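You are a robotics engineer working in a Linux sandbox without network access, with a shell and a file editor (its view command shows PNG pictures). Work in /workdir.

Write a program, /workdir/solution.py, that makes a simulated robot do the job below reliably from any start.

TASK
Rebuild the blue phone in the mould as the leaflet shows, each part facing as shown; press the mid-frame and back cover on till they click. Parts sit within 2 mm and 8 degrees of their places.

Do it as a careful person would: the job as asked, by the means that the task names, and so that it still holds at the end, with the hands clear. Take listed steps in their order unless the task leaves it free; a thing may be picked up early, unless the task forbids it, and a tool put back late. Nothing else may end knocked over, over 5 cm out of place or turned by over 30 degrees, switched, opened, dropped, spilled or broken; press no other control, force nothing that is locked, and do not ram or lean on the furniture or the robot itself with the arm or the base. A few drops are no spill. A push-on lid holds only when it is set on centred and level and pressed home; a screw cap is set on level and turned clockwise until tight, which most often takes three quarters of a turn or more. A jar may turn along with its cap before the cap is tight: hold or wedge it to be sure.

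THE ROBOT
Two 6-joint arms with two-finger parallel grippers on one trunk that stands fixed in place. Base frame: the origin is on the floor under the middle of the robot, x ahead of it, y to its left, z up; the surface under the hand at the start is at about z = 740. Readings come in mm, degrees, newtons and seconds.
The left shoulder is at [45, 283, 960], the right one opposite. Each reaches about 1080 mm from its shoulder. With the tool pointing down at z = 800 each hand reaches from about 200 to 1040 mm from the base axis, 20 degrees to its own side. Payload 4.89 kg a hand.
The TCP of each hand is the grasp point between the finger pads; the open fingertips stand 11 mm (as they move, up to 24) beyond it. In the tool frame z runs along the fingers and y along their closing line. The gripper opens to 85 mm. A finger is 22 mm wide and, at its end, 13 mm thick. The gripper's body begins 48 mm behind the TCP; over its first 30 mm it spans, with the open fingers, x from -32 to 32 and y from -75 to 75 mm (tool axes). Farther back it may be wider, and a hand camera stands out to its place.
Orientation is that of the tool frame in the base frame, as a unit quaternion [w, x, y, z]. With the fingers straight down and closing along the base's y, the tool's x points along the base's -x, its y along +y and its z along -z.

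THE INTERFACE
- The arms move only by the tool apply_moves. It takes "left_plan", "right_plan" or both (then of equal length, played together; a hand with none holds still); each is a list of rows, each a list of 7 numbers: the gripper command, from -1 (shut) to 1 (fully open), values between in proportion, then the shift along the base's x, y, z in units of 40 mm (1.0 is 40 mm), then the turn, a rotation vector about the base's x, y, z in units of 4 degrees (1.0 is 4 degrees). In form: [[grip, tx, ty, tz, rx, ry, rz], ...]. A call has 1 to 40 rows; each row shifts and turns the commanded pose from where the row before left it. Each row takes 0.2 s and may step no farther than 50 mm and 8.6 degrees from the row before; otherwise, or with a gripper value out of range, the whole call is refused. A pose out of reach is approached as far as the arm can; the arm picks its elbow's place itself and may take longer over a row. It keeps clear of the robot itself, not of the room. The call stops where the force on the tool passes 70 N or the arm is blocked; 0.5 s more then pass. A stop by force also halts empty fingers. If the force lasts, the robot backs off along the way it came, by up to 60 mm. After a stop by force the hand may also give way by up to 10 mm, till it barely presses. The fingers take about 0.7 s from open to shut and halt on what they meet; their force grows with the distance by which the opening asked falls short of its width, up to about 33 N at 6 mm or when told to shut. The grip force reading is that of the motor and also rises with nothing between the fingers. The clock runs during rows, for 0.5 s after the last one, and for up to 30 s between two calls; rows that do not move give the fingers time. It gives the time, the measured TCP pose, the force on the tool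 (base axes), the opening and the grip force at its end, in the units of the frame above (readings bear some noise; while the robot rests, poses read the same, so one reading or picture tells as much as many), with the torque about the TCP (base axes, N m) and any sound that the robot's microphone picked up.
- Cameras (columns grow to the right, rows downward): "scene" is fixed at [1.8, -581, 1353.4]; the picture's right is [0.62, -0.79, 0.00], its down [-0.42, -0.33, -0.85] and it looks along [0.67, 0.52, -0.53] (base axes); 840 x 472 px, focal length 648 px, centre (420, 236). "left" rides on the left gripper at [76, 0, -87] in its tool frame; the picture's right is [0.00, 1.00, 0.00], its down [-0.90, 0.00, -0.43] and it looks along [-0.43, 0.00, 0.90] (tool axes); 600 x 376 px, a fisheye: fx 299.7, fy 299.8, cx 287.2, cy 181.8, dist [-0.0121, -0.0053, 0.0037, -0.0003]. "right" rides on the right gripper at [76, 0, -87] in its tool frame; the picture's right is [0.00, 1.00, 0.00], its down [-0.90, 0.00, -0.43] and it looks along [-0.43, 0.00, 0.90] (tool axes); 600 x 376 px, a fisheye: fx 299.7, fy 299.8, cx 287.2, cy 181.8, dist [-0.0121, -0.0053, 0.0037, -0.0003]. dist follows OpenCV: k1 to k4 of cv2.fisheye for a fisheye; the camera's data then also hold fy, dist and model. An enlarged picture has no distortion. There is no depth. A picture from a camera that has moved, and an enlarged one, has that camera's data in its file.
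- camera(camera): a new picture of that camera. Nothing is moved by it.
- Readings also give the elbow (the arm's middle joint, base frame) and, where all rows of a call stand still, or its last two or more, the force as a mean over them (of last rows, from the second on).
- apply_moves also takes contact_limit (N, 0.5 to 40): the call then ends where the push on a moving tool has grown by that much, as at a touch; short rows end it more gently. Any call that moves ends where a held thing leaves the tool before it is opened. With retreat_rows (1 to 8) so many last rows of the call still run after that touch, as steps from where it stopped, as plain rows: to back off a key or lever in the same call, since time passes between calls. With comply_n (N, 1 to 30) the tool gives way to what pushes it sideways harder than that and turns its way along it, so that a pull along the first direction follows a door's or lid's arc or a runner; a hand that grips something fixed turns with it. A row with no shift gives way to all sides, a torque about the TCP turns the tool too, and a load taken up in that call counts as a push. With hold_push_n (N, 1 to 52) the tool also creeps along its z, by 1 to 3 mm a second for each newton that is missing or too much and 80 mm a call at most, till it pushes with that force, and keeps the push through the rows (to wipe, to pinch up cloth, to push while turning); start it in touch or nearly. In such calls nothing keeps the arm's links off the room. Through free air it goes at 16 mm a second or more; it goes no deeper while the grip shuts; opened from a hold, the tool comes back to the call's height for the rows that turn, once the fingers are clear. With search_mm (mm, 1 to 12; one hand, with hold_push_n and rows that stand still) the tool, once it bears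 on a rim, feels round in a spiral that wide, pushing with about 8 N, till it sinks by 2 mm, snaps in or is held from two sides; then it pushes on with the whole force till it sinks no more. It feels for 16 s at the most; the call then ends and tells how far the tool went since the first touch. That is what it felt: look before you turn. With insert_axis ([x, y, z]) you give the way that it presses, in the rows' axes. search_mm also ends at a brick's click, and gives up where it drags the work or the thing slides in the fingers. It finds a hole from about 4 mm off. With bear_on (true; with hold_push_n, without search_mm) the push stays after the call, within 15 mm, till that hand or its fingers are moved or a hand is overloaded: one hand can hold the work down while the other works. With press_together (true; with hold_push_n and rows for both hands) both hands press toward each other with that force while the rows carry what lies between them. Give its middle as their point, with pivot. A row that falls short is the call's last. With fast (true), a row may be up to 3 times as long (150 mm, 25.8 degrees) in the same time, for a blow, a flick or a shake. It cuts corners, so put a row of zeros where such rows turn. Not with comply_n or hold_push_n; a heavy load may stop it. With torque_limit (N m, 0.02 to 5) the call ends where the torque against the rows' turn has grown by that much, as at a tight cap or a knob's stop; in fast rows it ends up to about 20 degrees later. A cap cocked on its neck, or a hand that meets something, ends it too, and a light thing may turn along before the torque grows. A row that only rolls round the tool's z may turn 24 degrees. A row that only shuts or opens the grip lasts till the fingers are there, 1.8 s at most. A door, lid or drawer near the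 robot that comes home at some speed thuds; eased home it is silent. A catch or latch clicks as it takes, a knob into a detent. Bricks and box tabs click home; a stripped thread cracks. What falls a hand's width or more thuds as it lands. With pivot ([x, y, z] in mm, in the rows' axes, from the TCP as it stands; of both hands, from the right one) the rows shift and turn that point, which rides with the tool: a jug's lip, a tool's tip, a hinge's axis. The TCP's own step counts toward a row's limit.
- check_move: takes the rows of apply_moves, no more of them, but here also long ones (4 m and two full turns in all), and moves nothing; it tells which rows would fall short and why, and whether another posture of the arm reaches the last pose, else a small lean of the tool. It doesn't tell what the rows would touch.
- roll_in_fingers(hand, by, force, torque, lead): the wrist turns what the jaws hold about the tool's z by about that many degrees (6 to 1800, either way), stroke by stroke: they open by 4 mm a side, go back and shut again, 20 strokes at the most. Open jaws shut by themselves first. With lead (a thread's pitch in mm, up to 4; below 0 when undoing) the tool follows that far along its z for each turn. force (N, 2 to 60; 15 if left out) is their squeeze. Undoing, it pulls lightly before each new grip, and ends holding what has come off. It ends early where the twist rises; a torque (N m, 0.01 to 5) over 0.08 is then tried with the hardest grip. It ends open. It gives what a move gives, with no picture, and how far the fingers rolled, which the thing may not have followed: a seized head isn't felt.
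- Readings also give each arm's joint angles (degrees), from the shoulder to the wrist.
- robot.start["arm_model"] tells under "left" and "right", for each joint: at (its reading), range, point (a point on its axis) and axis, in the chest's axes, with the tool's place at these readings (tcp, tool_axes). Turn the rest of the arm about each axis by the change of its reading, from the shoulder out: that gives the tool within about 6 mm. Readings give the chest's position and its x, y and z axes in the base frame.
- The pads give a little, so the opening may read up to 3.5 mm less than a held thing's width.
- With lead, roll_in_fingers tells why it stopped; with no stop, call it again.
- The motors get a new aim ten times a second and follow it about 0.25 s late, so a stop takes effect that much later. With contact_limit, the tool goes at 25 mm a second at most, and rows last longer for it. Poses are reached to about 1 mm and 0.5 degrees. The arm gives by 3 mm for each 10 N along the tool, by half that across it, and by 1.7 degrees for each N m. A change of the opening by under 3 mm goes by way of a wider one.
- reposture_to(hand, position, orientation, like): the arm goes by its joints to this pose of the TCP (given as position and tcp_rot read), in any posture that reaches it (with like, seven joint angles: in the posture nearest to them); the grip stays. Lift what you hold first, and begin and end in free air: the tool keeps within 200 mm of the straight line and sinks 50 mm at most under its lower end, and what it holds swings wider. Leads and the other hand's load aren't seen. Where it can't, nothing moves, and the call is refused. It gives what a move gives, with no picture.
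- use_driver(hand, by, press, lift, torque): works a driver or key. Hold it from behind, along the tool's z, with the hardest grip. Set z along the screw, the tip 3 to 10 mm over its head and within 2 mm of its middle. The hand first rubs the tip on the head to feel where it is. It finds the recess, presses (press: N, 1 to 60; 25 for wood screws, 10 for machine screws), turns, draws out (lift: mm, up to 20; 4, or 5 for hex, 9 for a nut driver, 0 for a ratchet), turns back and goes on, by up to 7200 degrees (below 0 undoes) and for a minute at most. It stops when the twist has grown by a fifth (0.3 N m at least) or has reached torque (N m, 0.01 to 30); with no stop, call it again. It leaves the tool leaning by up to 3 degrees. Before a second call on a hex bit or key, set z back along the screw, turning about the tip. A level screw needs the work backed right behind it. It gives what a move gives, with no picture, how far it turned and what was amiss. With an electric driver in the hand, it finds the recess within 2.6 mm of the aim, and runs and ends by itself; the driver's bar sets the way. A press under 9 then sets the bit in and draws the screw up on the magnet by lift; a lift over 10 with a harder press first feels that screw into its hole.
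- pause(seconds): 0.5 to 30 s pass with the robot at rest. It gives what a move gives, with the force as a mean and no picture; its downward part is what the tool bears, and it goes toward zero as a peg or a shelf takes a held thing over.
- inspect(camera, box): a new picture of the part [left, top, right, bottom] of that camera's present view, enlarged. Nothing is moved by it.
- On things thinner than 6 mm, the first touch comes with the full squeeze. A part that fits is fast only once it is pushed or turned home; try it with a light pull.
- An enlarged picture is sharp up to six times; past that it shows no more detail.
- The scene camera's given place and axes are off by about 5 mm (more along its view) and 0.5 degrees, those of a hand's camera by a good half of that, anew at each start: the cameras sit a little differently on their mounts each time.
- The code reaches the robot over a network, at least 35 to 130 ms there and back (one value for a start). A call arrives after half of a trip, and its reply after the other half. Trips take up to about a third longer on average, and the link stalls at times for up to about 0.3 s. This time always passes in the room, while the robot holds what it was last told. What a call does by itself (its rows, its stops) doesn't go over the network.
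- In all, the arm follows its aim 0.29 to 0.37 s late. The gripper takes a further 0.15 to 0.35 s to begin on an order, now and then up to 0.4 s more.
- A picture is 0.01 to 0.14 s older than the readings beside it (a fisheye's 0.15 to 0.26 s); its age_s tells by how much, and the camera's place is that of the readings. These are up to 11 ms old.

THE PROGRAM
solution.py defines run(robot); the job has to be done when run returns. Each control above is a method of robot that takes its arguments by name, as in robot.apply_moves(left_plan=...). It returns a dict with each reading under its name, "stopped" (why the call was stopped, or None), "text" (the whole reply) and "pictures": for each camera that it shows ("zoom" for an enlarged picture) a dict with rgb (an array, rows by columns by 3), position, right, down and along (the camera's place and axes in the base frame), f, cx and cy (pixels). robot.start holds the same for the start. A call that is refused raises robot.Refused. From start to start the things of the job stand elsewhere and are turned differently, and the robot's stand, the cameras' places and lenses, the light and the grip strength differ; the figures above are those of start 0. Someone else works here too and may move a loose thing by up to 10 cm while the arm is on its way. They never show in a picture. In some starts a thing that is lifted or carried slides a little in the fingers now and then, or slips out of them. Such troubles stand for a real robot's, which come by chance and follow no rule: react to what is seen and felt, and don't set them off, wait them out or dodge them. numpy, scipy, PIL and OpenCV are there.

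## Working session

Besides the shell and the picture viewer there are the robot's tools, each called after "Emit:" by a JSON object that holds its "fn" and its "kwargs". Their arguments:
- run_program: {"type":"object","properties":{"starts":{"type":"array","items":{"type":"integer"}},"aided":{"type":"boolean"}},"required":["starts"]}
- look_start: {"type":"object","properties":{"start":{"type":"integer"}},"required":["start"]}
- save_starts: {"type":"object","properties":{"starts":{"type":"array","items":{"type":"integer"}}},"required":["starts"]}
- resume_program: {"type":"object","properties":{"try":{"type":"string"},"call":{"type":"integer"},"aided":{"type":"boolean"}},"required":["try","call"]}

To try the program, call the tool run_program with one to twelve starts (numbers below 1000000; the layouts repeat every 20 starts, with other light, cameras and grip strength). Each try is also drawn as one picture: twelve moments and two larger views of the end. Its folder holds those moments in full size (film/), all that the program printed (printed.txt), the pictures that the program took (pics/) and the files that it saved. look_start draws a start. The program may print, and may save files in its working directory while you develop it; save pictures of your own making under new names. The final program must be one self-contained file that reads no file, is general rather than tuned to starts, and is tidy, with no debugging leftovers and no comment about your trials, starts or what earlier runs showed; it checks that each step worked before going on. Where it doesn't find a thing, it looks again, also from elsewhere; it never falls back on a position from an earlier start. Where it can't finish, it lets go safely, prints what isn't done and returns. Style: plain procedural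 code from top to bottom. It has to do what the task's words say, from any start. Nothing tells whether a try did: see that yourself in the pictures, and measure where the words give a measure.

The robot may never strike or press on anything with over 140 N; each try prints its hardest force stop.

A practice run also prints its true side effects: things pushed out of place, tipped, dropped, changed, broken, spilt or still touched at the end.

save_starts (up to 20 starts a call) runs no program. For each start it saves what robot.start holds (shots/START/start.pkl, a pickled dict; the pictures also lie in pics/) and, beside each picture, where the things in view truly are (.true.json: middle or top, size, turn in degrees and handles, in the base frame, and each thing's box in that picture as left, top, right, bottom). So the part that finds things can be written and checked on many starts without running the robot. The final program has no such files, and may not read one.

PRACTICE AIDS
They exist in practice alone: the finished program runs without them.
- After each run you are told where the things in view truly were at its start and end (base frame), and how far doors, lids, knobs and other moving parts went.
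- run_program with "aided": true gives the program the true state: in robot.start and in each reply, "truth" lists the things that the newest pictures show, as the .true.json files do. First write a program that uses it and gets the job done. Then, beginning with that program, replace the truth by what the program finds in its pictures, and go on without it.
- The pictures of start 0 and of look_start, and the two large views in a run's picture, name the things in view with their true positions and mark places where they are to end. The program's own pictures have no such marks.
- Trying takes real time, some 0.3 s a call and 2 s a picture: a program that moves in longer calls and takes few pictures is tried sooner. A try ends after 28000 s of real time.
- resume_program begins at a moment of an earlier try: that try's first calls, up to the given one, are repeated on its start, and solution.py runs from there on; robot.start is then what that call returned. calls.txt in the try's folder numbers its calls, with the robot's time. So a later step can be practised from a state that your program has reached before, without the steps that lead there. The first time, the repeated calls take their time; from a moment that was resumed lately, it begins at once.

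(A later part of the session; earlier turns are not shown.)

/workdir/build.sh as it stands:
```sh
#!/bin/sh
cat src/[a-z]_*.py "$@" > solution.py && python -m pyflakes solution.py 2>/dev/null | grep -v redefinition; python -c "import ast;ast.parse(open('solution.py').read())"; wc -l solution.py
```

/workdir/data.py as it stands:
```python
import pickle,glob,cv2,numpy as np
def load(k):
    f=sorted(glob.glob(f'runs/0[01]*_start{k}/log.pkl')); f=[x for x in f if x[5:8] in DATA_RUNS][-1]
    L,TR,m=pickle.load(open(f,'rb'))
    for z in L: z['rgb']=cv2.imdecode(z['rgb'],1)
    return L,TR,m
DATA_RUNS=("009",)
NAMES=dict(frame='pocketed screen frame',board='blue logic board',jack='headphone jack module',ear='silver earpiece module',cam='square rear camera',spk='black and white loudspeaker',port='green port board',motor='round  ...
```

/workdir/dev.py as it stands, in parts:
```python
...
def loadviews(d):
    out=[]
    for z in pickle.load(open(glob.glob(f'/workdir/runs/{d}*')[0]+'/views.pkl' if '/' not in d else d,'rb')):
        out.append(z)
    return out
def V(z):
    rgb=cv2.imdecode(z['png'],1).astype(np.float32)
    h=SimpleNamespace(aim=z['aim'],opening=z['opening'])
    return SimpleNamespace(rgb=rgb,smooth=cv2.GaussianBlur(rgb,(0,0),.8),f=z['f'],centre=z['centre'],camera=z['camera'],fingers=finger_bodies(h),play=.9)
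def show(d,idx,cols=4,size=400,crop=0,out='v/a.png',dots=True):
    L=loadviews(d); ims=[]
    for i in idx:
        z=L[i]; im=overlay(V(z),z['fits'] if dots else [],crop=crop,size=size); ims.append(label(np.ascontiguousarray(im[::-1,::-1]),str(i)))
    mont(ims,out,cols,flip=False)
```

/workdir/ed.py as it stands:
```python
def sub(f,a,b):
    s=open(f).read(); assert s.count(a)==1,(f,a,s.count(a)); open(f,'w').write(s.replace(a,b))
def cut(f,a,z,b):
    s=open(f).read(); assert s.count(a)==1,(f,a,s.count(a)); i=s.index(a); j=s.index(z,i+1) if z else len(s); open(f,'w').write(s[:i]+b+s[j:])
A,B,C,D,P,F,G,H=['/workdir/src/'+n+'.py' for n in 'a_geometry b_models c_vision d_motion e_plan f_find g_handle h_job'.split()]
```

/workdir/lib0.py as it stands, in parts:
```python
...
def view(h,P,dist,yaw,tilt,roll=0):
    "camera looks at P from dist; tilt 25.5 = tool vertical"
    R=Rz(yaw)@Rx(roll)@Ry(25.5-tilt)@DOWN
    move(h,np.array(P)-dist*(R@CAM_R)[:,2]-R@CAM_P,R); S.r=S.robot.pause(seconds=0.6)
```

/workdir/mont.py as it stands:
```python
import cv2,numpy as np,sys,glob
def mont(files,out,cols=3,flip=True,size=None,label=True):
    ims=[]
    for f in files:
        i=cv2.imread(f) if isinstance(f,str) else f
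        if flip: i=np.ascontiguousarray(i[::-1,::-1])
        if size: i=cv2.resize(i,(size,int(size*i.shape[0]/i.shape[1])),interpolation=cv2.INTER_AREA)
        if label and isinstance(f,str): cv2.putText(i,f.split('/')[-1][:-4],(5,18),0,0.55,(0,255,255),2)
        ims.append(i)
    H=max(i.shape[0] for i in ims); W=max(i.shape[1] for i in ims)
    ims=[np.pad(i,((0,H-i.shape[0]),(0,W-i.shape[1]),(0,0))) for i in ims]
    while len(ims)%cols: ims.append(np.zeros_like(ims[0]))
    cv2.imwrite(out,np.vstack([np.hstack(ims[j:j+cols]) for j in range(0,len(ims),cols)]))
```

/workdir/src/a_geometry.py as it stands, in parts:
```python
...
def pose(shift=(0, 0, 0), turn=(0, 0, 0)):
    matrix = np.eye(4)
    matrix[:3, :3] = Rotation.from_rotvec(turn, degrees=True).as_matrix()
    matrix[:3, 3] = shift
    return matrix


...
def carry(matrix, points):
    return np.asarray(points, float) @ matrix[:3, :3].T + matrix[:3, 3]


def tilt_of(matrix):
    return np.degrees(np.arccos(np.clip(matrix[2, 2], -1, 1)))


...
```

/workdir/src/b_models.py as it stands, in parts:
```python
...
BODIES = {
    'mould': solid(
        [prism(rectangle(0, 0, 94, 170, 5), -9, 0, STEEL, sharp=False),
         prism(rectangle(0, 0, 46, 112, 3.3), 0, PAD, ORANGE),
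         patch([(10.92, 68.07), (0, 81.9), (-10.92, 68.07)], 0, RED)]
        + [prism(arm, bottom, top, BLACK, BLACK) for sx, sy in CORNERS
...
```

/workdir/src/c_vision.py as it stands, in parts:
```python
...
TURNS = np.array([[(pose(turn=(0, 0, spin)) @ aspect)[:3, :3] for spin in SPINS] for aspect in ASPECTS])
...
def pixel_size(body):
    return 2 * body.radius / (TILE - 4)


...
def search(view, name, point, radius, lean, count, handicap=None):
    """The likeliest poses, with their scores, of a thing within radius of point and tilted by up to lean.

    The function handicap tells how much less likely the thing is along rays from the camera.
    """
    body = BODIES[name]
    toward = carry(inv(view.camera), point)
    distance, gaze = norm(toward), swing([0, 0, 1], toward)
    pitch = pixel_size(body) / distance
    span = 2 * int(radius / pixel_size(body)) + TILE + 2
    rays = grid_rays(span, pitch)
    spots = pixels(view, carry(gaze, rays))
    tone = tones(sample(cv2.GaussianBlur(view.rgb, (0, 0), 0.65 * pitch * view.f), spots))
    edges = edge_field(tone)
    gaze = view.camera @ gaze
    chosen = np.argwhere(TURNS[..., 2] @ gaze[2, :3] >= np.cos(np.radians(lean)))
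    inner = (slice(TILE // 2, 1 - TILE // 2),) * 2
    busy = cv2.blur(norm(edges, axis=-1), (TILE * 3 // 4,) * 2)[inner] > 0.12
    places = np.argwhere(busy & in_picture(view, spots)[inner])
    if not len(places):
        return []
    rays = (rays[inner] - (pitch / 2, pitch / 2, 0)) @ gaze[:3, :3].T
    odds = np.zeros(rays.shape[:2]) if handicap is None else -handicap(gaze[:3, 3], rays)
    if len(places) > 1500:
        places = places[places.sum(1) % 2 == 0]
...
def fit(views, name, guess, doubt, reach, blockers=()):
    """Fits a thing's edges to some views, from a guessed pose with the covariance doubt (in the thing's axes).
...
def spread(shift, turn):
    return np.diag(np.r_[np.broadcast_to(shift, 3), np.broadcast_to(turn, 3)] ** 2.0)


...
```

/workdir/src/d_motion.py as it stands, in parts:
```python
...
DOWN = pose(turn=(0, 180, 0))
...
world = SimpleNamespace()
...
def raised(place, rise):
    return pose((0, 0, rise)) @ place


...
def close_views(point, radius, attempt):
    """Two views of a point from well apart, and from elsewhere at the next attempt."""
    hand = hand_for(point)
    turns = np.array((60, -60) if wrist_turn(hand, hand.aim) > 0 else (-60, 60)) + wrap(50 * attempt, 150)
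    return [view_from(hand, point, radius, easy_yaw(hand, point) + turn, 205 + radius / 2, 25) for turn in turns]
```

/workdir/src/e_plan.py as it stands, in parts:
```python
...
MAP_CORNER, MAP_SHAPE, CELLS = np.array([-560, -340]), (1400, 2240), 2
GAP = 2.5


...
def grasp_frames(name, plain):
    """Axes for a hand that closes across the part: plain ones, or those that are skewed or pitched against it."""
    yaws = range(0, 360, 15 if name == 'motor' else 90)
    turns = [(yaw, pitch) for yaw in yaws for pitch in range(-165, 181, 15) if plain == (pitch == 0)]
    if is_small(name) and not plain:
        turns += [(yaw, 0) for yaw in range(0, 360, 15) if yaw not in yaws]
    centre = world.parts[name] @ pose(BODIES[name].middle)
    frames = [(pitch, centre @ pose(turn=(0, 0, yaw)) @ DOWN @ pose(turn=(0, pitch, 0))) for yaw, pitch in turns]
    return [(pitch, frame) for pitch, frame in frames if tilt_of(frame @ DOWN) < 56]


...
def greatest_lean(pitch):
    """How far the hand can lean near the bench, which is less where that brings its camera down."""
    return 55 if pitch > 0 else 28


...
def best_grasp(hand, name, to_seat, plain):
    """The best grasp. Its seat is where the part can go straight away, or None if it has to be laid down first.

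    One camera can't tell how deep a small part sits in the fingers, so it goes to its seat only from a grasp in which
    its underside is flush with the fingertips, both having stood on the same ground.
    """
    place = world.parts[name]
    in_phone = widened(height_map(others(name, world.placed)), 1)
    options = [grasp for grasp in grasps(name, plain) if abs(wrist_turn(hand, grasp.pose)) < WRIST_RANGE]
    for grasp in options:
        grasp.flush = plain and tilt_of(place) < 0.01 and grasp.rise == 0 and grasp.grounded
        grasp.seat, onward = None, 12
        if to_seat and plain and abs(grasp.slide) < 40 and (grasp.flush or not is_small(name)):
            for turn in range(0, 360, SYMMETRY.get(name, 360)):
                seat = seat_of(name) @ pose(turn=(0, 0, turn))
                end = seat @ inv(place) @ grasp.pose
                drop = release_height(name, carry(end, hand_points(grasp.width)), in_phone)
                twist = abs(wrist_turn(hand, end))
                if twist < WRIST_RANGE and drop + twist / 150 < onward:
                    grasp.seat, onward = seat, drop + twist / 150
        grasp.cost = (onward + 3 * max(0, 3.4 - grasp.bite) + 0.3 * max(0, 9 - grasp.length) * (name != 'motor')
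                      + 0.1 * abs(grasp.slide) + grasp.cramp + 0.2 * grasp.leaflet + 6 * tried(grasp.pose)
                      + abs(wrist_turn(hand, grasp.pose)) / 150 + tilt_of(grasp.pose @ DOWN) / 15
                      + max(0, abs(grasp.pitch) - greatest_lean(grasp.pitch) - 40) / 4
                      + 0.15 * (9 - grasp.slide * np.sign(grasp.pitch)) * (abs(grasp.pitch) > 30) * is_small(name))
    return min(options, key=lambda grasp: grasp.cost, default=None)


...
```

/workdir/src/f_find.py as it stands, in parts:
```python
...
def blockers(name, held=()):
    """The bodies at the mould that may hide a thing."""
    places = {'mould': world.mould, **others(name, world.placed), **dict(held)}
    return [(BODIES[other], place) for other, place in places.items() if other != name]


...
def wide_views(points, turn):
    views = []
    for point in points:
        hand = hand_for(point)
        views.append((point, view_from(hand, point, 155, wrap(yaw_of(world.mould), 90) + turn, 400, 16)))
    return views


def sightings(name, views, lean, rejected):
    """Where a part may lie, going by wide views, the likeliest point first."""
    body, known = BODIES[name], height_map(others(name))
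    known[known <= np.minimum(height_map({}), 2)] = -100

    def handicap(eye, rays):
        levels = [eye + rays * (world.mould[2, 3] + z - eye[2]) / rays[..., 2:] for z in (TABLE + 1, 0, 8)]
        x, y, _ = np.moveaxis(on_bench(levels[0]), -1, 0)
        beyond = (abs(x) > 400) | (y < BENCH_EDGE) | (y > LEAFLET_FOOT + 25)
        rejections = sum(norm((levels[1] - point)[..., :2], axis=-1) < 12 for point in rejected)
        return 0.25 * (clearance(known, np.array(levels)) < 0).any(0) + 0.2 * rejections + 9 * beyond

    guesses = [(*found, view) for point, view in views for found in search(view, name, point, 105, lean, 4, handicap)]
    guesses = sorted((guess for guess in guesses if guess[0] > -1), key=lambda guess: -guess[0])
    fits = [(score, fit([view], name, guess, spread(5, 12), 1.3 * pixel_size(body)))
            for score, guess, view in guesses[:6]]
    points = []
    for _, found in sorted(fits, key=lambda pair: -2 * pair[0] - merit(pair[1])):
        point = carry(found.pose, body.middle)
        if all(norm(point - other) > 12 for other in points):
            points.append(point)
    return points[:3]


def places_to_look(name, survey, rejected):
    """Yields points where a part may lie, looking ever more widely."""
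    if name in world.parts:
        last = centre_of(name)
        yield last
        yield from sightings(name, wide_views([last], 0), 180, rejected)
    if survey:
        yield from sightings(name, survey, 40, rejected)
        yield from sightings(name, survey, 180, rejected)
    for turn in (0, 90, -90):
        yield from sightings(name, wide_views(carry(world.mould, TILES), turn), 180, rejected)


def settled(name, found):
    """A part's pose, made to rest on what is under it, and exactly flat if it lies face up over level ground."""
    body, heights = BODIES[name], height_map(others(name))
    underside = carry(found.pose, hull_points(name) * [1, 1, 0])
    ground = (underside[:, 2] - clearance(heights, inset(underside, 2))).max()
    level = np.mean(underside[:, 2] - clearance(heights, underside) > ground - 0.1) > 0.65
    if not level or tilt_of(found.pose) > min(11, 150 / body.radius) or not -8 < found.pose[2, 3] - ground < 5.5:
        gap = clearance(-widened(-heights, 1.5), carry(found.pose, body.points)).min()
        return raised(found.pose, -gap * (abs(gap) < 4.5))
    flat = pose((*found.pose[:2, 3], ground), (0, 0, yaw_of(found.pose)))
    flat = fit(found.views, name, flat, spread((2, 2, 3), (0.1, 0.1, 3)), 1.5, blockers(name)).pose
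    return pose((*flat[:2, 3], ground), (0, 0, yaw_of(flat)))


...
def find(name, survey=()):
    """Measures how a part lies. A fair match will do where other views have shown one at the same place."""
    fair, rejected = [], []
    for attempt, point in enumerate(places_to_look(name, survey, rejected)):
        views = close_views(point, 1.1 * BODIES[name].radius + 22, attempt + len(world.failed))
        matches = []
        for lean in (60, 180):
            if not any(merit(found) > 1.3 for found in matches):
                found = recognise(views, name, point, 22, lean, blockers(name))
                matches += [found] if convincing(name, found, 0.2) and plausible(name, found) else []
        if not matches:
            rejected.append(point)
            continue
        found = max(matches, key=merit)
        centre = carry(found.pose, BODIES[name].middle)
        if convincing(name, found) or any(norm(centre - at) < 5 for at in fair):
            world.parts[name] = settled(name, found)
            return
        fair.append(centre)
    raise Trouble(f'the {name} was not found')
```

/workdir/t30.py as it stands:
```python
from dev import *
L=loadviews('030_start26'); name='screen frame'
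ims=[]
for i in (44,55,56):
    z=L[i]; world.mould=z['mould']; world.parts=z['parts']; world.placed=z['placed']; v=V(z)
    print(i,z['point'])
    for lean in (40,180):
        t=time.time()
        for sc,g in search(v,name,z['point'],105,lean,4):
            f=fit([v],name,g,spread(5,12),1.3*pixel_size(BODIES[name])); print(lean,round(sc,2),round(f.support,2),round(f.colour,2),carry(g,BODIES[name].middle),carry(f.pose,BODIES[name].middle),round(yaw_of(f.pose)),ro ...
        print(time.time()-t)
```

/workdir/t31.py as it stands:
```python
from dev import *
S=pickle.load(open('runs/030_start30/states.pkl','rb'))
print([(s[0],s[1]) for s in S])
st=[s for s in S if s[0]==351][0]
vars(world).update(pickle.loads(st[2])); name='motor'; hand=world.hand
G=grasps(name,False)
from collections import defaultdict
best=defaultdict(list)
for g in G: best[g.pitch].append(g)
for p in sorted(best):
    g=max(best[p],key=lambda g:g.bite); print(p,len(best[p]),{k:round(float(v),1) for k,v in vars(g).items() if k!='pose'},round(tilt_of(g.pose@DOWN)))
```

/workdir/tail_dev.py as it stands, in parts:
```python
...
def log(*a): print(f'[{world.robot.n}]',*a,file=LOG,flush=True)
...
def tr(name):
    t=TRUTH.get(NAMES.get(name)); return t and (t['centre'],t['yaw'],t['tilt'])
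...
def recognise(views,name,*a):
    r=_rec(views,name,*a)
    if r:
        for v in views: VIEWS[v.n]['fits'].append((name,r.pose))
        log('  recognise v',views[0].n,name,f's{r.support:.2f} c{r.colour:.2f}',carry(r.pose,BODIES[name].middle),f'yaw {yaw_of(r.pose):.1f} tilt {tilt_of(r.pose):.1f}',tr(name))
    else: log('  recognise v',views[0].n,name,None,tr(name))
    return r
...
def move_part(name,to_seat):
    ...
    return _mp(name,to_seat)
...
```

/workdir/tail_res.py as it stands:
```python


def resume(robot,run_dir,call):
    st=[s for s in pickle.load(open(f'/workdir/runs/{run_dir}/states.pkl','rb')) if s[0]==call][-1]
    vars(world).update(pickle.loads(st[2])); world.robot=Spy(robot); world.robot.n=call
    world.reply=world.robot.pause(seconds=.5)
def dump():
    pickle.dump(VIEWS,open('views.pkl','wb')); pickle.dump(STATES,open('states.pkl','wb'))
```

```bash
cd /workdir && sed -n 541,570p runs/030_start30/log.txt | cut -c1-200; grep -n "motor" runs/022_start10/log.txt | cut -c1-200 | head -40; python -c "
from dev import *
show('030_start30',[39,125,167,168,171,172,175,177],4,400)
"
```

```text
[512] find motor [ 656.93 -103.36  741.87] yaw -60.9 tilt 178.4 ([655.0, -103.0, 742.0], 75.0, 180) cpu 547
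[512] ==== move_part motor True clock 1478.4
[512]       dev off_seat motor side 172.20 h -22.51..-15.18 [ 69.11 153.28 -15.32   1.25 179.77  -2.52]
[512] choose_grasp right motor ('width 9.5 pitch 180.0 slide 10.1 rise 0.0 bite 3.5 length 0.9 grounded 1.0 cramp 0.0 leaflet 0.0 flush 0.0 cost 34.2', 'INDIRECT', 'wrist -3 lean 2')
[512] choose_drag right motor ('cost 44.2', array([ -0.03, -18.  ,   0.  ]), array([0. , 0. , 1.9]))
[514] touch short 0.0
[515]     hover v 173 motor s0.61 c0.49 [ 1.97 -4.31 -0.01 -0.1   0.11  0.25] ([655.0, -103.0, 742.0], 75.0, 180)
[515] approach False
[516] pick motor None 14.52557954216735 14.6 0.1
[520]   recognise v 174 motor s0.27 c-0.24 [ 654.73 -102.1   738.65] yaw 52.6 tilt 29.0 ([655.0, -103.0, 742.0], 75.0, 180)
[520]   recognise v 174 motor s0.65 c0.64 [ 655.38 -101.68  737.23] yaw 29.5 tilt 174.0 ([655.0, -103.0, 742.0], 75.0, 180)
[520] find motor [ 655.38 -101.68  737.23] yaw 29.5 tilt 174.0 ([655.0, -103.0, 742.0], 75.0, 180) cpu 566
[520] ==== move_part motor True clock 1508.1
[520]       dev off_seat motor side 175.61 h -27.50..-19.46 [152.53 -66.88 -19.96   0.61 173.96  -0.05]
[520] choose_grasp right motor None
[520] choose_drag right motor None
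[524]   recognise v 176 motor s0.31 c-0.24 [ 655.03 -102.5   736.9 ] yaw -85.7 tilt 30.0 ([655.0, -103.0, 742.0], 75.0, 180)
[524]   recognise v 176 motor s0.69 c0.68 [ 655.42 -101.96  736.5 ] yaw 11.6 tilt 176.6 ([655.0, -103.0, 742.0], 75.0, 180)
[524] find motor [ 655.42 -101.96  736.5 ] yaw 11.6 tilt 176.6 ([655.0, -103.0, 742.0], 75.0, 180) cpu 578
[524] ==== move_part motor True clock 1532.0
[524]       dev off_seat motor side 176.27 h -28.03..-20.40 [164.69 -25.37 -20.69   5.19 176.52   0.45]
[524] choose_grasp right motor None
[524] choose_drag right motor None
[528]   recognise v 178 motor s0.31 c-0.29 [ 655.23 -103.81  742.36] yaw -12.9 tilt 25.6 ([655.0, -103.0, 742.0], 75.0, 180)
[528]   recognise v 178 motor s0.71 c0.66 [ 655.35 -103.6   741.07] yaw 62.0 tilt 178.4 ([655.0, -103.0, 742.0], 75.0, 180)
[528] find motor [ 655.35 -103.6   741.86] yaw 62.0 tilt 178.4 ([655.0, -103.0, 742.0], 75.0, 180) cpu 588
[529] END [('screen frame', ([540.0, -100.0, 759.0], -90.0, 0)), ('logic board', ([568.0, -100.0, 761.0], -90.0, 0)), ('camera', ([590.0, -119.0, 762.0], -90.0, 0)), ('earpiece', ([591.0, -100.0, 761.
42:[78] sightings motor 40 [[619.0, -98.0, 744.0]]
43:[82]   recognise v 37 motor s0.00 c0.00 [614.28 -96.82 737.89] yaw -13.4 tilt 26.0 ([588.0, -41.0, 742.0], -29.0, 180)
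44:[82]   recognise v 37 motor s0.23 c-0.08 [ 618.03 -102.74  753.99] yaw -32.4 tilt 116.5 ([588.0, -41.0, 742.0], -29.0, 180)
45:[82] sightings motor 180 [[589.0, -40.0, 734.0], [489.0, -115.0, 747.0], [488.0, -97.0, 746.0]]
46:[86]   recognise v 39 motor s0.25 c-0.22 [572.03 -24.28 702.03] yaw -69.8 tilt 54.8 ([588.0, -41.0, 742.0], -29.0, 180)
47:[86]   recognise v 39 motor s0.64 c0.56 [586.22 -41.26 741.68] yaw -142.5 tilt 175.5 ([588.0, -41.0, 742.0], -29.0, 180)
48:[86] find motor [586.22 -41.26 742.1 ] yaw -142.5 tilt 175.5 ([588.0, -41.0, 742.0], -29.0, 180) cpu 130
274:[282] ==== move_part motor True clock 650.3
275:[282] choose_grasp right motor ('width 9.5 pitch 150.0 slide -10.3 rise 2.5 bite 1.7 length 2.5 grounded 1.0 cramp 0.0 leaflet 0.0 flush 0.0 cost 37.5', 'INDIRECT', 'wrist 57 lean 33')
276:[282] choose_drag right motor ('cost 44.8', array([18.  , -0.06,  0.  ]), array([0. , 4. , 2.1]))
278:[285]     hover v 109 motor s0.18 c-0.00 [ 3.05 -1.44 -0.24 -0.01  0.03 -0.05] ([588.0, -41.0, 742.0], -29.0, 180)
280:[286] pick motor None 14.485978769846156 14.5 0.0
281:[290]   recognise v 110 motor s0.25 c-0.26 [588.07 -41.45 742.46] yaw 174.4 tilt 33.3 ([588.0, -41.0, 742.0], -29.0, 180)
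282:[290]   recognise v 110 motor s0.72 c0.59 [588.11 -41.61 740.62] yaw 122.1 tilt 178.1 ([588.0, -41.0, 742.0], -29.0, 180)
283:[290] find motor [588.11 -41.61 741.89] yaw 122.1 tilt 178.1 ([588.0, -41.0, 742.0], -29.0, 180) cpu 175
284:[290] ==== move_part motor True clock 669.4
285:[290] choose_grasp right motor ('width 9.5 pitch 180.0 slide 6.7 rise 0.5 bite 3.0 length 3.6 grounded 1.0 cramp 0.0 leaflet 0.0 flush 0.0 cost 36.3', 'INDIRECT', 'wrist -113 lean 2')
286:[290] choose_drag right motor ('cost 44.6', array([18.  , -0.06,  0.  ]), array([0. , 4. , 1.9]))
288:[293]     hover v 112 motor s0.66 c0.48 [-0.29 -0.57  0.1   1.02 -0.18 -0.83] ([588.0, -41.0, 742.0], -29.0, 180)
291:[297]     watch v 113 motor s0.46 c0.29 [-1.85 -1.25 -0.01  0.11 -0.33  0.11] 
293:[298] pick motor (False, array([  6.77,  -0.01,   5.28, 173.87,  46.56,  -0.02])) 6.5255795421674065 6.4 0.1
294:[304]   recognise v 114 motor s0.18 c-0.10 [586.17 -40.92 742.97] yaw -76.6 tilt 57.8 ([588.0, -41.0, 742.0], -30.0, 179)
295:[304]   recognise v 114 motor s0.70 c0.60 [585.32 -40.83 738.33] yaw -47.2 tilt 179.8 ([588.0, -41.0, 742.0], -30.0, 179)
296:[304] find motor [585.32 -40.83 741.78] yaw -47.2 tilt 179.8 ([588.0, -41.0, 742.0], -30.0, 179) cpu 187
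297:[304]       dev move_part motor side 125.90 h -21.93..-14.84 [  13.64  123.93  -14.86   -3.21 -179.81    0.25]
298:[304] ==== move_part motor True clock 705.1
299:[304] choose_grasp right motor ('width 9.5 pitch 180.0 slide 5.0 rise 0.0 bite 3.5 length 4.5 grounded 1.0 cramp 0.0 leaflet 0.0 flush 0.0 cost 35.1', 'INDIRECT', 'wrist -117 lean 0')
300:[304] choose_drag right motor ('cost 44.6', array([18.  , -0.06,  0.  ]), array([0.  , 4.  , 1.78]))
302:[307]     hover v 116 motor s0.73 c0.48 [-0.22 -0.95  0.13 -0.75 -0.07  0.48] ([588.0, -41.0, 742.0], -30.0, 179)
306:[311]     watch v 117 motor s0.76 c0.38 [-0.65 -0.32 -0.    0.29 -0.05 -0.29] 
307:[312] pick motor (False, array([   5.02,   -0.  ,    3.43,   68.88, -166.3 ,   -0.  ])) 6.485978769846156 9.7 15.4
310:[314] lay_down motor [-98.78  86.22  16.2 ] True
311:[320]   recognise v 118 motor s0.22 c-0.27 [612.32  12.81 743.36] yaw 1.1 tilt 26.9 ([615.0, 11.0, 748.0], 24.0, 125)
312:[320]   recognise v 118 motor s0.82 c0.29 [612.09  12.4  742.8 ] yaw 151.6 tilt 178.9 ([615.0, 11.0, 748.0], 24.0, 125)
313:[320] find motor [612.09  12.4  744.83] yaw 151.6 tilt 178.9 ([615.0, 11.0, 748.0], 24.0, 125) cpu 199
314:[320]       dev move_part motor side 183.12 h -18.95..-11.71 [ -41.7  -175.67  -11.8    -2.74  179.85    1.73]
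315:[320] ==== move_part motor True clock 754.6
316:[320] choose_grasp right motor ('width 9.5 pitch 180.0 slide 10.1 rise 0.0 bite 3.5 length 1.8 grounded 1.0 cramp 0.0 leaflet 0.0 flush 0.0 cost 34.2', 'INDIRECT', 'wrist -11 lean 1')
317:[320] choose_drag right motor ('cost 44.2', array([ -0.06, -18.  ,   0.  ]), array([0.  , 0.  , 1.86]))
319:[323]     hover v 120 motor s0.76 c0.10 [-0.11  0.06 -0.11  0.45 -0.05  0.26] ([615.0, 11.0, 748.0], 24.0, 125)
```

View /workdir/v/a.png

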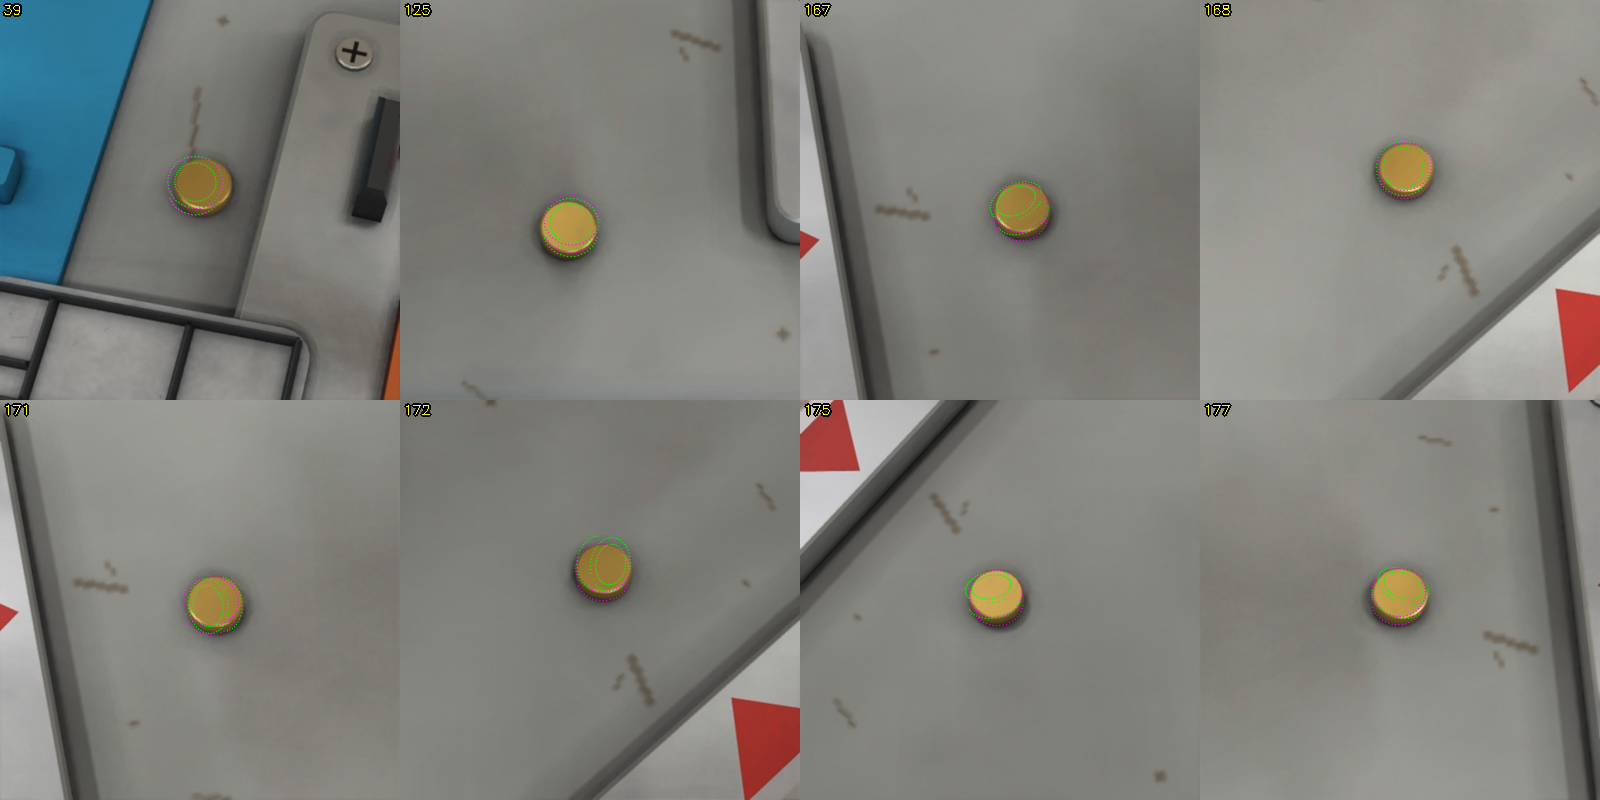

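```bash
cd /workdir && python - <<'E'
from ed import *
sub(C,"""    chosen = np.argwhere(TURNS[..., 2] @ gaze[2, :3] >= np.cos(np.radians(lean)))
""","""    rises, thin = TURNS[..., 2] @ gaze[2, :3], body.size[2] < 0.2 * body.size[:2].min()
    chosen = np.argwhere((rises >= np.cos(np.radians(lean))) & (abs(rises) >= 0.5 * thin))
""")
sub(C,'''    The function handicap tells how much less likely the thing is along rays from the camera.
''','''    A thin thing isn't looked for on its edge, where any line would match it. The function handicap tells how much less
    likely the thing is along rays from the camera.
''')
sub(F,"""        return raised(found.pose, -gap * (abs(gap) < 4.5))
""","""        sight = sum(view.camera[:3, 3] - found.pose[:3, 3] for view in found.views)
        return pose(-gap * (gap < 4.5) * sight / sight[2]) @ found.pose
""")
sub(P,"if tilt_of(frame @ DOWN) < 56]","if tilt_of(frame @ DOWN) < 63]")
sub(P,"""        grasp.cost = (onward""","""        left_over = abs(grasp.pitch) - greatest_lean(grasp.pitch)
        grasp.cost = (onward""")
sub(P,"""                      + max(0, abs(grasp.pitch) - greatest_lean(grasp.pitch) - 40) / 4
""","""                      + max(0, left_over - 40) / 4 + 8 * (left_over > TIPPING_TILT)
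""")
sub(P,"GAP = 2.5\n","GAP, TIPPING_TILT = 2.5, 100\n")
E
python t30.py | grep -v "^[0-9.]*$"; python t31.py
cat > x4.py <<'E'

def run(robot):
    resume(robot,'030_start30',86); name='motor'
    try:
        find(name)
        for k in range(8):
            if tilt_of(world.parts[name])<10: break
            move_part(name,False)
        print('attempts',k)
    except Trouble as e: print(e)
    finally: dump(); log('END',tr(name))
E
./build.sh tail_dev.py tail_res.py x4.py
```

```text
44 [580.49 -82.49 746.58]
40 0.66 0.91 0.84 [639.11 -44.29 746.58] [634.16 -49.34 757.22] -177 12
40 0.33 0.08 0.2 [669.78  33.78 746.58] [669.92  35.3  748.95] -106 31
40 0.3 0.15 0.18 [585.12 -68.8  746.58] [584.63 -68.13 746.25] 70 43
40 0.25 0.06 0.13 [483.09 -15.46 746.58] [478.26 -19.74 747.3 ] 95 11
180 0.7 0.64 0.62 [639.11 -44.29 746.58] [639.49 -47.27 746.01] -179 43
180 0.43 0.39 0.72 [482.9    9.93 746.58] [482.9    5.31 743.8 ] 1 138
180 0.42 0.23 0.4 [ 475.92 -150.62  746.58] [ 473.97 -150.93  746.08] -179 117
180 0.42 0.21 0.65 [702.75 -12.71 746.58] [700.49 -13.7  746.63] -177 158
55 [500.5 -95.1 744. ]
40 0.42 0.06 0.26 [ 425.03 -185.87  744.  ] [ 425.93 -187.62  743.81] 0 35
40 0.41 0.06 0.21 [424.16 -48.29 744.  ] [429.57 -47.35 744.19] 0 22
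40 0.4 0.06 0.33 [ 424.65 -125.66  744.  ] [ 424.47 -126.79  743.41] 0 40
40 0.4 0.06 0.23 [423.89  -5.32 744.  ] [429.61  -6.53 743.63] 0 22
180 0.57 0.31 0.67 [424.27 -65.48 744.  ] [434.17 -65.15 735.26] 179 160
180 0.57 0.27 0.74 [424.06 -31.1  744.  ] [432.06 -31.43 743.84] 179 155
180 0.56 0.37 0.82 [432.36   3.94 744.  ] [435.04   7.69 745.85] 180 173
180 0.56 0.31 0.93 [ 425.08 -194.48  744.  ] [ 425.31 -191.81  743.94] -1 137
56 [685.5  -94.43 744.  ]
40 0.8 0.93 0.8 [635.07 -46.56 744.  ] [633.09 -50.1  754.41] -177 12
40 0.41 0.18 0.3 [807.54  14.53 744.  ] [806.61  16.82 743.99] -174 37
40 0.34 0.21 0.17 [605.13 -77.79 744.  ] [605.36 -76.66 746.27] -100 44
40 0.32 0.17 0.16 [807.95 -44.48 744.  ] [806.83 -42.69 743.49] -5 22
180 0.8 0.93 0.8 [635.07 -46.56 744.  ] [633.09 -50.1  754.41] -177 12
180 0.61 0.48 0.53 [ 729.83 -182.97  744.  ] [ 727.75 -187.26  752.78] -177 168
180 0.6 0.46 0.67 [ 729.58 -145.57  744.  ] [ 728.21 -147.66  752.95] -177 163
180 0.52 0.4 0.69 [ 734.32 -103.5   744.  ] [ 730.73 -104.36  746.63] -174 150
[(86, 'screen frame'), (124, 'screen frame'), (145, 'logic board'), (177, 'camera'), (193, 'camera'), (230, 'logic board'), (241, 'earpiece'), (262, 'jack'), (273, 'jack'), (304, 'motor'), (318, 'motor'), (335, 'motor'), (351, 'motor'), (367, 'motor'), (388, 'motor'), (404, 'motor'), (420, 'motor'), (436, 'motor'), (452, 'motor'), (466, 'motor'), (480, 'motor'), (496, 'motor'), (512, 'motor'), (520, 'motor'), (524, 'motor')]
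-165 143 {'width': 9.5, 'pitch': -165.0, 'slide': 7.5, 'rise': 1.5, 'bite': 2.9, 'length': 4.4, 'grounded': 1.0, 'cramp': 0.0, 'leaflet': 0.0} 13
-150 63 {'width': 9.5, 'pitch': -150.0, 'slide': 10.5, 'rise': 1.5, 'bite': 2.4, 'length': 1.8, 'grounded': 1.0, 'cramp': 0.0, 'leaflet': 0.0} 32
-135 40 {'width': 9.5, 'pitch': -135.0, 'slide': 10.0, 'rise': 2.5, 'bite': 2.0, 'length': 1.9, 'grounded': 1.0, 'cramp': 0.0, 'leaflet': 62.3} 43
-120 15 {'width': 9.5, 'pitch': -120.0, 'slide': 10.9, 'rise': 0.0, 'bite': 2.2, 'length': 1.4, 'grounded': 1.0, 'cramp': 0.0, 'leaflet': 133.7} 58
150 53 {'width': 9.5, 'pitch': 150.0, 'slide': -9.0, 'rise': 2.5, 'bite': 2.3, 'length': 3.2, 'grounded': 1.0, 'cramp': 0.0, 'leaflet': 33.7} 28
165 143 {'width': 9.5, 'pitch': 165.0, 'slide': -7.5, 'rise': 1.5, 'bite': 2.9, 'length': 4.4, 'grounded': 1.0, 'cramp': 0.0, 'leaflet': 0.0} 13
180 312 {'width': 9.5, 'pitch': 180.0, 'slide': -8.4, 'rise': 0.0, 'bite': 3.5, 'length': 3.6, 'grounded': 1.0, 'cramp': 0.0, 'leaflet': 0.0} 2
1567 solution.py
```

```bash
cd /workdir && python - <<'E'
from ed import *
sub(F,"def sightings(name, views, lean, rejected):","def sightings(name, views, leans, rejected):")
cut(F,"    guesses = [(*found, view) for point, view in views","    points = []","""    fits = []
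    for lean in leans:
        guesses = [(*found, view) for at, view in views for found in search(view, name, at, 105, lean, 4, handicap)]
        fits += [(score, fit([view], name, guess, spread(5, 12), 1.3 * pixel_size(body)))
                 for score, guess, view in sorted(guesses, key=lambda guess: -guess[0])[:6] if score > -1]
""")
sub(F,"wide_views([last], 0), 180, rejected)","wide_views([last], 0), [40, 180], rejected)")
sub(F,"survey, 40, rejected","survey, [40], rejected")
sub(F,"survey, 180, rejected","survey, [180], rejected")
sub(F,"turn), 180, rejected","turn), [40, 180], rejected")
sub(F,"""    fair, rejected = [], []
    for attempt""","""    body, fair, rejected = BODIES[name], [], []
    for attempt""")
sub(F,"close_views(point, 1.1 * BODIES[name].radius + 22,","close_views(point, 1.1 * body.radius + 22,")
sub(F,"recognise(views, name, point, 22, lean, blockers(name))","recognise(views, name, point, max(22, 0.7 * body.radius), lean, blockers(name))")
sub(F,"centre = carry(found.pose, BODIES[name].middle)\n        if convincing","centre = carry(found.pose, body.middle)\n        if convincing")
E
cat > t32.py <<'E'
from dev import *
L=loadviews('030_start26'); name='screen frame'
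z=L[42]; world.mould=z['mould']; world.parts=z['parts']; world.placed=z['placed']
r=recognise([V(L[42]),V(L[43])],name,z['point'],46,60,blockers(name)); print(z['point'],r.support,r.colour,carry(r.pose,BODIES[name].middle))
print(sightings(name,[(L[44]['point'],V(L[44]))],[40,180],[z['point']]))
print(sightings(name,[(L[i]['point'],V(L[i])) for i in range(51,59)],[40,180],[z['point']]))
E
python t32.py; ./build.sh tail_dev.py tail_res.py x4.py
```

```text
[580.49 -82.49 746.58] 0.7205465219555767 0.7040498146995733 [633.02 -52.35 757.89]
[array([634.16, -49.34, 757.22]), array([639.49, -47.27, 746.01]), array([482.9 ,   5.31, 743.8 ])]
[array([633.09, -50.1 , 754.41]), array([425.74, 196.28, 747.25]), array([425.97, 259.04, 740.81])]
1568 solution.py
```

Emit:
{"fn": "resume_program", "kwargs": {"try": "030_start30", "call": 86, "aided": true}}

```text
start 30: the program ran to its end; ended at 409 s after 21 calls; force stops 0; side effects: none; picture: runs/031_start30/film.png
truly, at the start (base frame, mm): pocketed screen frame middle [503.0, -38.0, 750.0], turned 90.0 degrees; blue logic board middle [672.0, -117.0, 742.0], turned -32.0 degrees; headphone jack module middle [459.0, -154.0, 742.0], turned 65.0 degrees; silver earpiece module middle [668.0, -60.0, 742.0], turned -57.0 degrees; square rear camera middle [524.0, -161.0, 743.0], turned 44.0 degrees; black and white loudspeaker middle [680.0, -209.0, 742.0], turned -16.0 degrees; green port board middle [558.0, 44.0, 745.0], turned 72.0 degrees; round vibration motor middle [588.0, -41.0, 742.0], turned -29.0 degrees; yellow-banded battery middle [401.0, 131.0, 748.0], turned -19.0 degrees; small mid-frame middle [520.0, 175.0, 745.0], turned 89.0 degrees; blue back cover middle [662.0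, 114.0, 752.0], turned -166.0 degrees; orange narrow plug middle [477.0, 318.0, 743.0], turned -90.0 degrees; orange wide plug middle [477.0, 382.0, 744.0], turned -90.0 degrees; leaflet middle [831.0, -160.0, 873.0], turned -91.0 degrees; white narrow plug middle [477.0, 448.0, 743.0], turned -90.0 degrees; orange test lead middle [371.0, 350.0, 742.0]
truly, at the end (base frame, mm): pocketed screen frame middle [503.0, -38.0, 750.0], turned 90.0 degrees; blue logic board middle [672.0, -117.0, 742.0], turned -32.0 degrees; headphone jack module middle [459.0, -154.0, 742.0], turned 65.0 degrees; silver earpiece module middle [668.0, -60.0, 742.0], turned -57.0 degrees; square rear camera middle [524.0, -161.0, 743.0], turned 44.0 degrees; black and white loudspeaker middle [680.0, -209.0, 742.0], turned -16.0 degrees; green port board middle [558.0, 44.0, 745.0], turned 72.0 degrees; round vibration motor middle [607.0, 10.0, 745.0], turned 102.0 degrees; yellow-banded battery middle [401.0, 131.0, 748.0], turned -19.0 degrees; small mid-frame middle [520.0, 175.0, 745.0], turned 89.0 degrees; blue back cover middle [662.0, 114.0, 752.0], turned -166.0 degrees; leaflet middle [831.0, -160.0, 873.0], turned -91.0 degrees; orange narrow plug middle [477.0, 318.0, 743.0], turned -90.0 degrees; white narrow plug middle [477.0, 448.0, 743.0], turned -90.0 degrees; orange wide plug middle [477.0, 382.0, 744.0], turned -90.0 degrees; orange test lead middle [371.0, 350.0, 742.0]
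truly, parts that move: mailer left inner wall turns from 90 (shut) to 0 (open) degrees: 0 at the start, 0 to 0 on the way, 0 at the end; mailer left wall top turns from 90 (shut) to 0 (open) degrees: 0 at the start, 0 to 0 on the way, 0 at the end; mailer left outer wall turns from 90 (shut) to 0 (open) degrees: -0 at the start, -0 to -0 on the way, -0 at the end; mailer left back ear turns from 90 (shut) to 0 (open) degrees: 0 at the start, 0 to 0 on the way, 0 at the end
attempts 1
```

```bash
cd /workdir && grep -E "choose_grasp|pick|find|END" runs/031_start30/log.txt | cut -c1-200; cat > x4.py <<'E'

def run(robot):
    resume(robot,'030_start30',86); name='motor'
    try:
        find(name)
        for k in range(12):
            before=tilt_of(world.parts[name])
            if before<10:
                m=BODIES[name].middle; world.parts[name]=world.parts[name]@pose(m,(180,0,0))@pose(-m)
            move_part(name,False)
            print(round(before),'->',round(tilt_of(world.parts[name])),tr(name))
    except Trouble as e: print(e)
    finally: dump(); log('END',tr(name))
E
./build.sh tail_dev.py tail_res.py x4.py
```

```text
[91] find motor [588.73 -41.31 741.87] yaw -16.8 tilt 178.4 ([588.0, -41.0, 742.0], -29.0, 180) cpu 8
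[91] choose_grasp right motor ('width 9.5 pitch 150.0 slide -12.0 rise 1.0 bite 2.2 length 0.7 grounded 1.0 cramp 0.0 leaflet 0.0 flush 0.0 cost 36.0', 'INDIRECT', 'wrist 48 lean 31')
[99] pick motor (np.False_, array([ -11.1 ,   -0.04,    5.27, -110.4 , -110.4 ,   29.58])) 6.48597876984627 9.7 7.3
[107] find motor [607.76   9.6  744.76] yaw 130.0 tilt 0.0 ([607.0, 10.0, 745.0], 102.0, 0) cpu 16
[107] END ([607.0, 10.0, 745.0], 102.0, 0)
1570 solution.py
```

Emit:
{"fn": "resume_program", "kwargs": {"try": "030_start30", "call": 86, "aided": true}}

```text
start 30: the program ran to its end; ended at 902 s after 191 calls; force stops 0; side effects: none; picture: runs/032_start30/film.png
truly, at the start (base frame, mm): pocketed screen frame middle [503.0, -38.0, 750.0], turned 90.0 degrees; blue logic board middle [672.0, -117.0, 742.0], turned -32.0 degrees; headphone jack module middle [459.0, -154.0, 742.0], turned 65.0 degrees; silver earpiece module middle [668.0, -60.0, 742.0], turned -57.0 degrees; square rear camera middle [524.0, -161.0, 743.0], turned 44.0 degrees; black and white loudspeaker middle [680.0, -209.0, 742.0], turned -16.0 degrees; green port board middle [558.0, 44.0, 745.0], turned 72.0 degrees; round vibration motor middle [588.0, -41.0, 742.0], turned -29.0 degrees; yellow-banded battery middle [401.0, 131.0, 748.0], turned -19.0 degrees; small mid-frame middle [520.0, 175.0, 745.0], turned 89.0 degrees; blue back cover middle [662.0, 114.0, 752.0], turned -166.0 degrees; orange narrow plug middle [477.0, 318.0, 743.0], turned -90.0 degrees; orange wide plug middle [477.0, 382.0, 744.0], turned -90.0 degrees; leaflet middle [831.0, -160.0, 873.0], turned -91.0 degrees; white narrow plug middle [477.0, 448.0, 743.0], turned -90.0 degrees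; orange test lead middle [371.0, 350.0, 742.0]
truly, at the end (base frame, mm): pocketed screen frame middle [503.0, -38.0, 750.0], turned 90.0 degrees; blue logic board middle [672.0, -117.0, 742.0], turned -32.0 degrees; headphone jack module middle [459.0, -154.0, 742.0], turned 65.0 degrees; silver earpiece module middle [668.0, -60.0, 742.0], turned -57.0 degrees; square rear camera middle [524.0, -161.0, 743.0], turned 44.0 degrees; black and white loudspeaker middle [680.0, -209.0, 742.0], turned -16.0 degrees; green port board middle [558.0, 44.0, 745.0], turned 72.0 degrees; round vibration motor middle [613.0, 12.0, 745.0], turned -43.0 degrees; yellow-banded battery middle [401.0, 131.0, 748.0], turned -19.0 degrees; small mid-frame middle [520.0, 175.0, 745.0], turned 89.0 degrees; blue back cover middle [662.0, 114.0, 752.0], turned -166.0 degrees; leaflet middle [831.0, -160.0, 873.0], turned -91.0 degrees; orange narrow plug middle [477.0, 318.0, 743.0], turned -90.0 degrees; white narrow plug middle [477.0, 448.0, 743.0], turned -90.0 degrees; orange wide plug middle [477.0, 382.0, 744.0], turned -90.0 degrees; orange test lead middle [371.0, 350.0, 742.0]
179 -> 0 ([615.0, 3.0, 745.0], -164.0, 0)
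0 -> 0 ([625.0, 11.0, 745.0], 55.0, 0)
0 -> 0 ([625.0, 13.0, 745.0], 57.0, 0)
0 -> 89 ([614.0, 8.0, 748.0], -2.0, 90)
89 -> 0 ([612.0, 12.0, 745.0], 55.0, 0)
0 -> 0 ([616.0, 5.0, 745.0], 104.0, 0)
0 -> 0 ([618.0, 6.0, 745.0], 104.0, 0)
0 -> 0 ([619.0, 8.0, 745.0], 117.0, 0)
0 -> 0 ([615.0, 17.0, 745.0], -5.0, 0)
0 -> 0 ([621.0, 23.0, 745.0], 32.0, 0)
0 -> 88 ([615.0, 11.0, 748.0], -137.0, 90)
88 -> 0 ([613.0, 12.0, 745.0], -43.0, 0)
```

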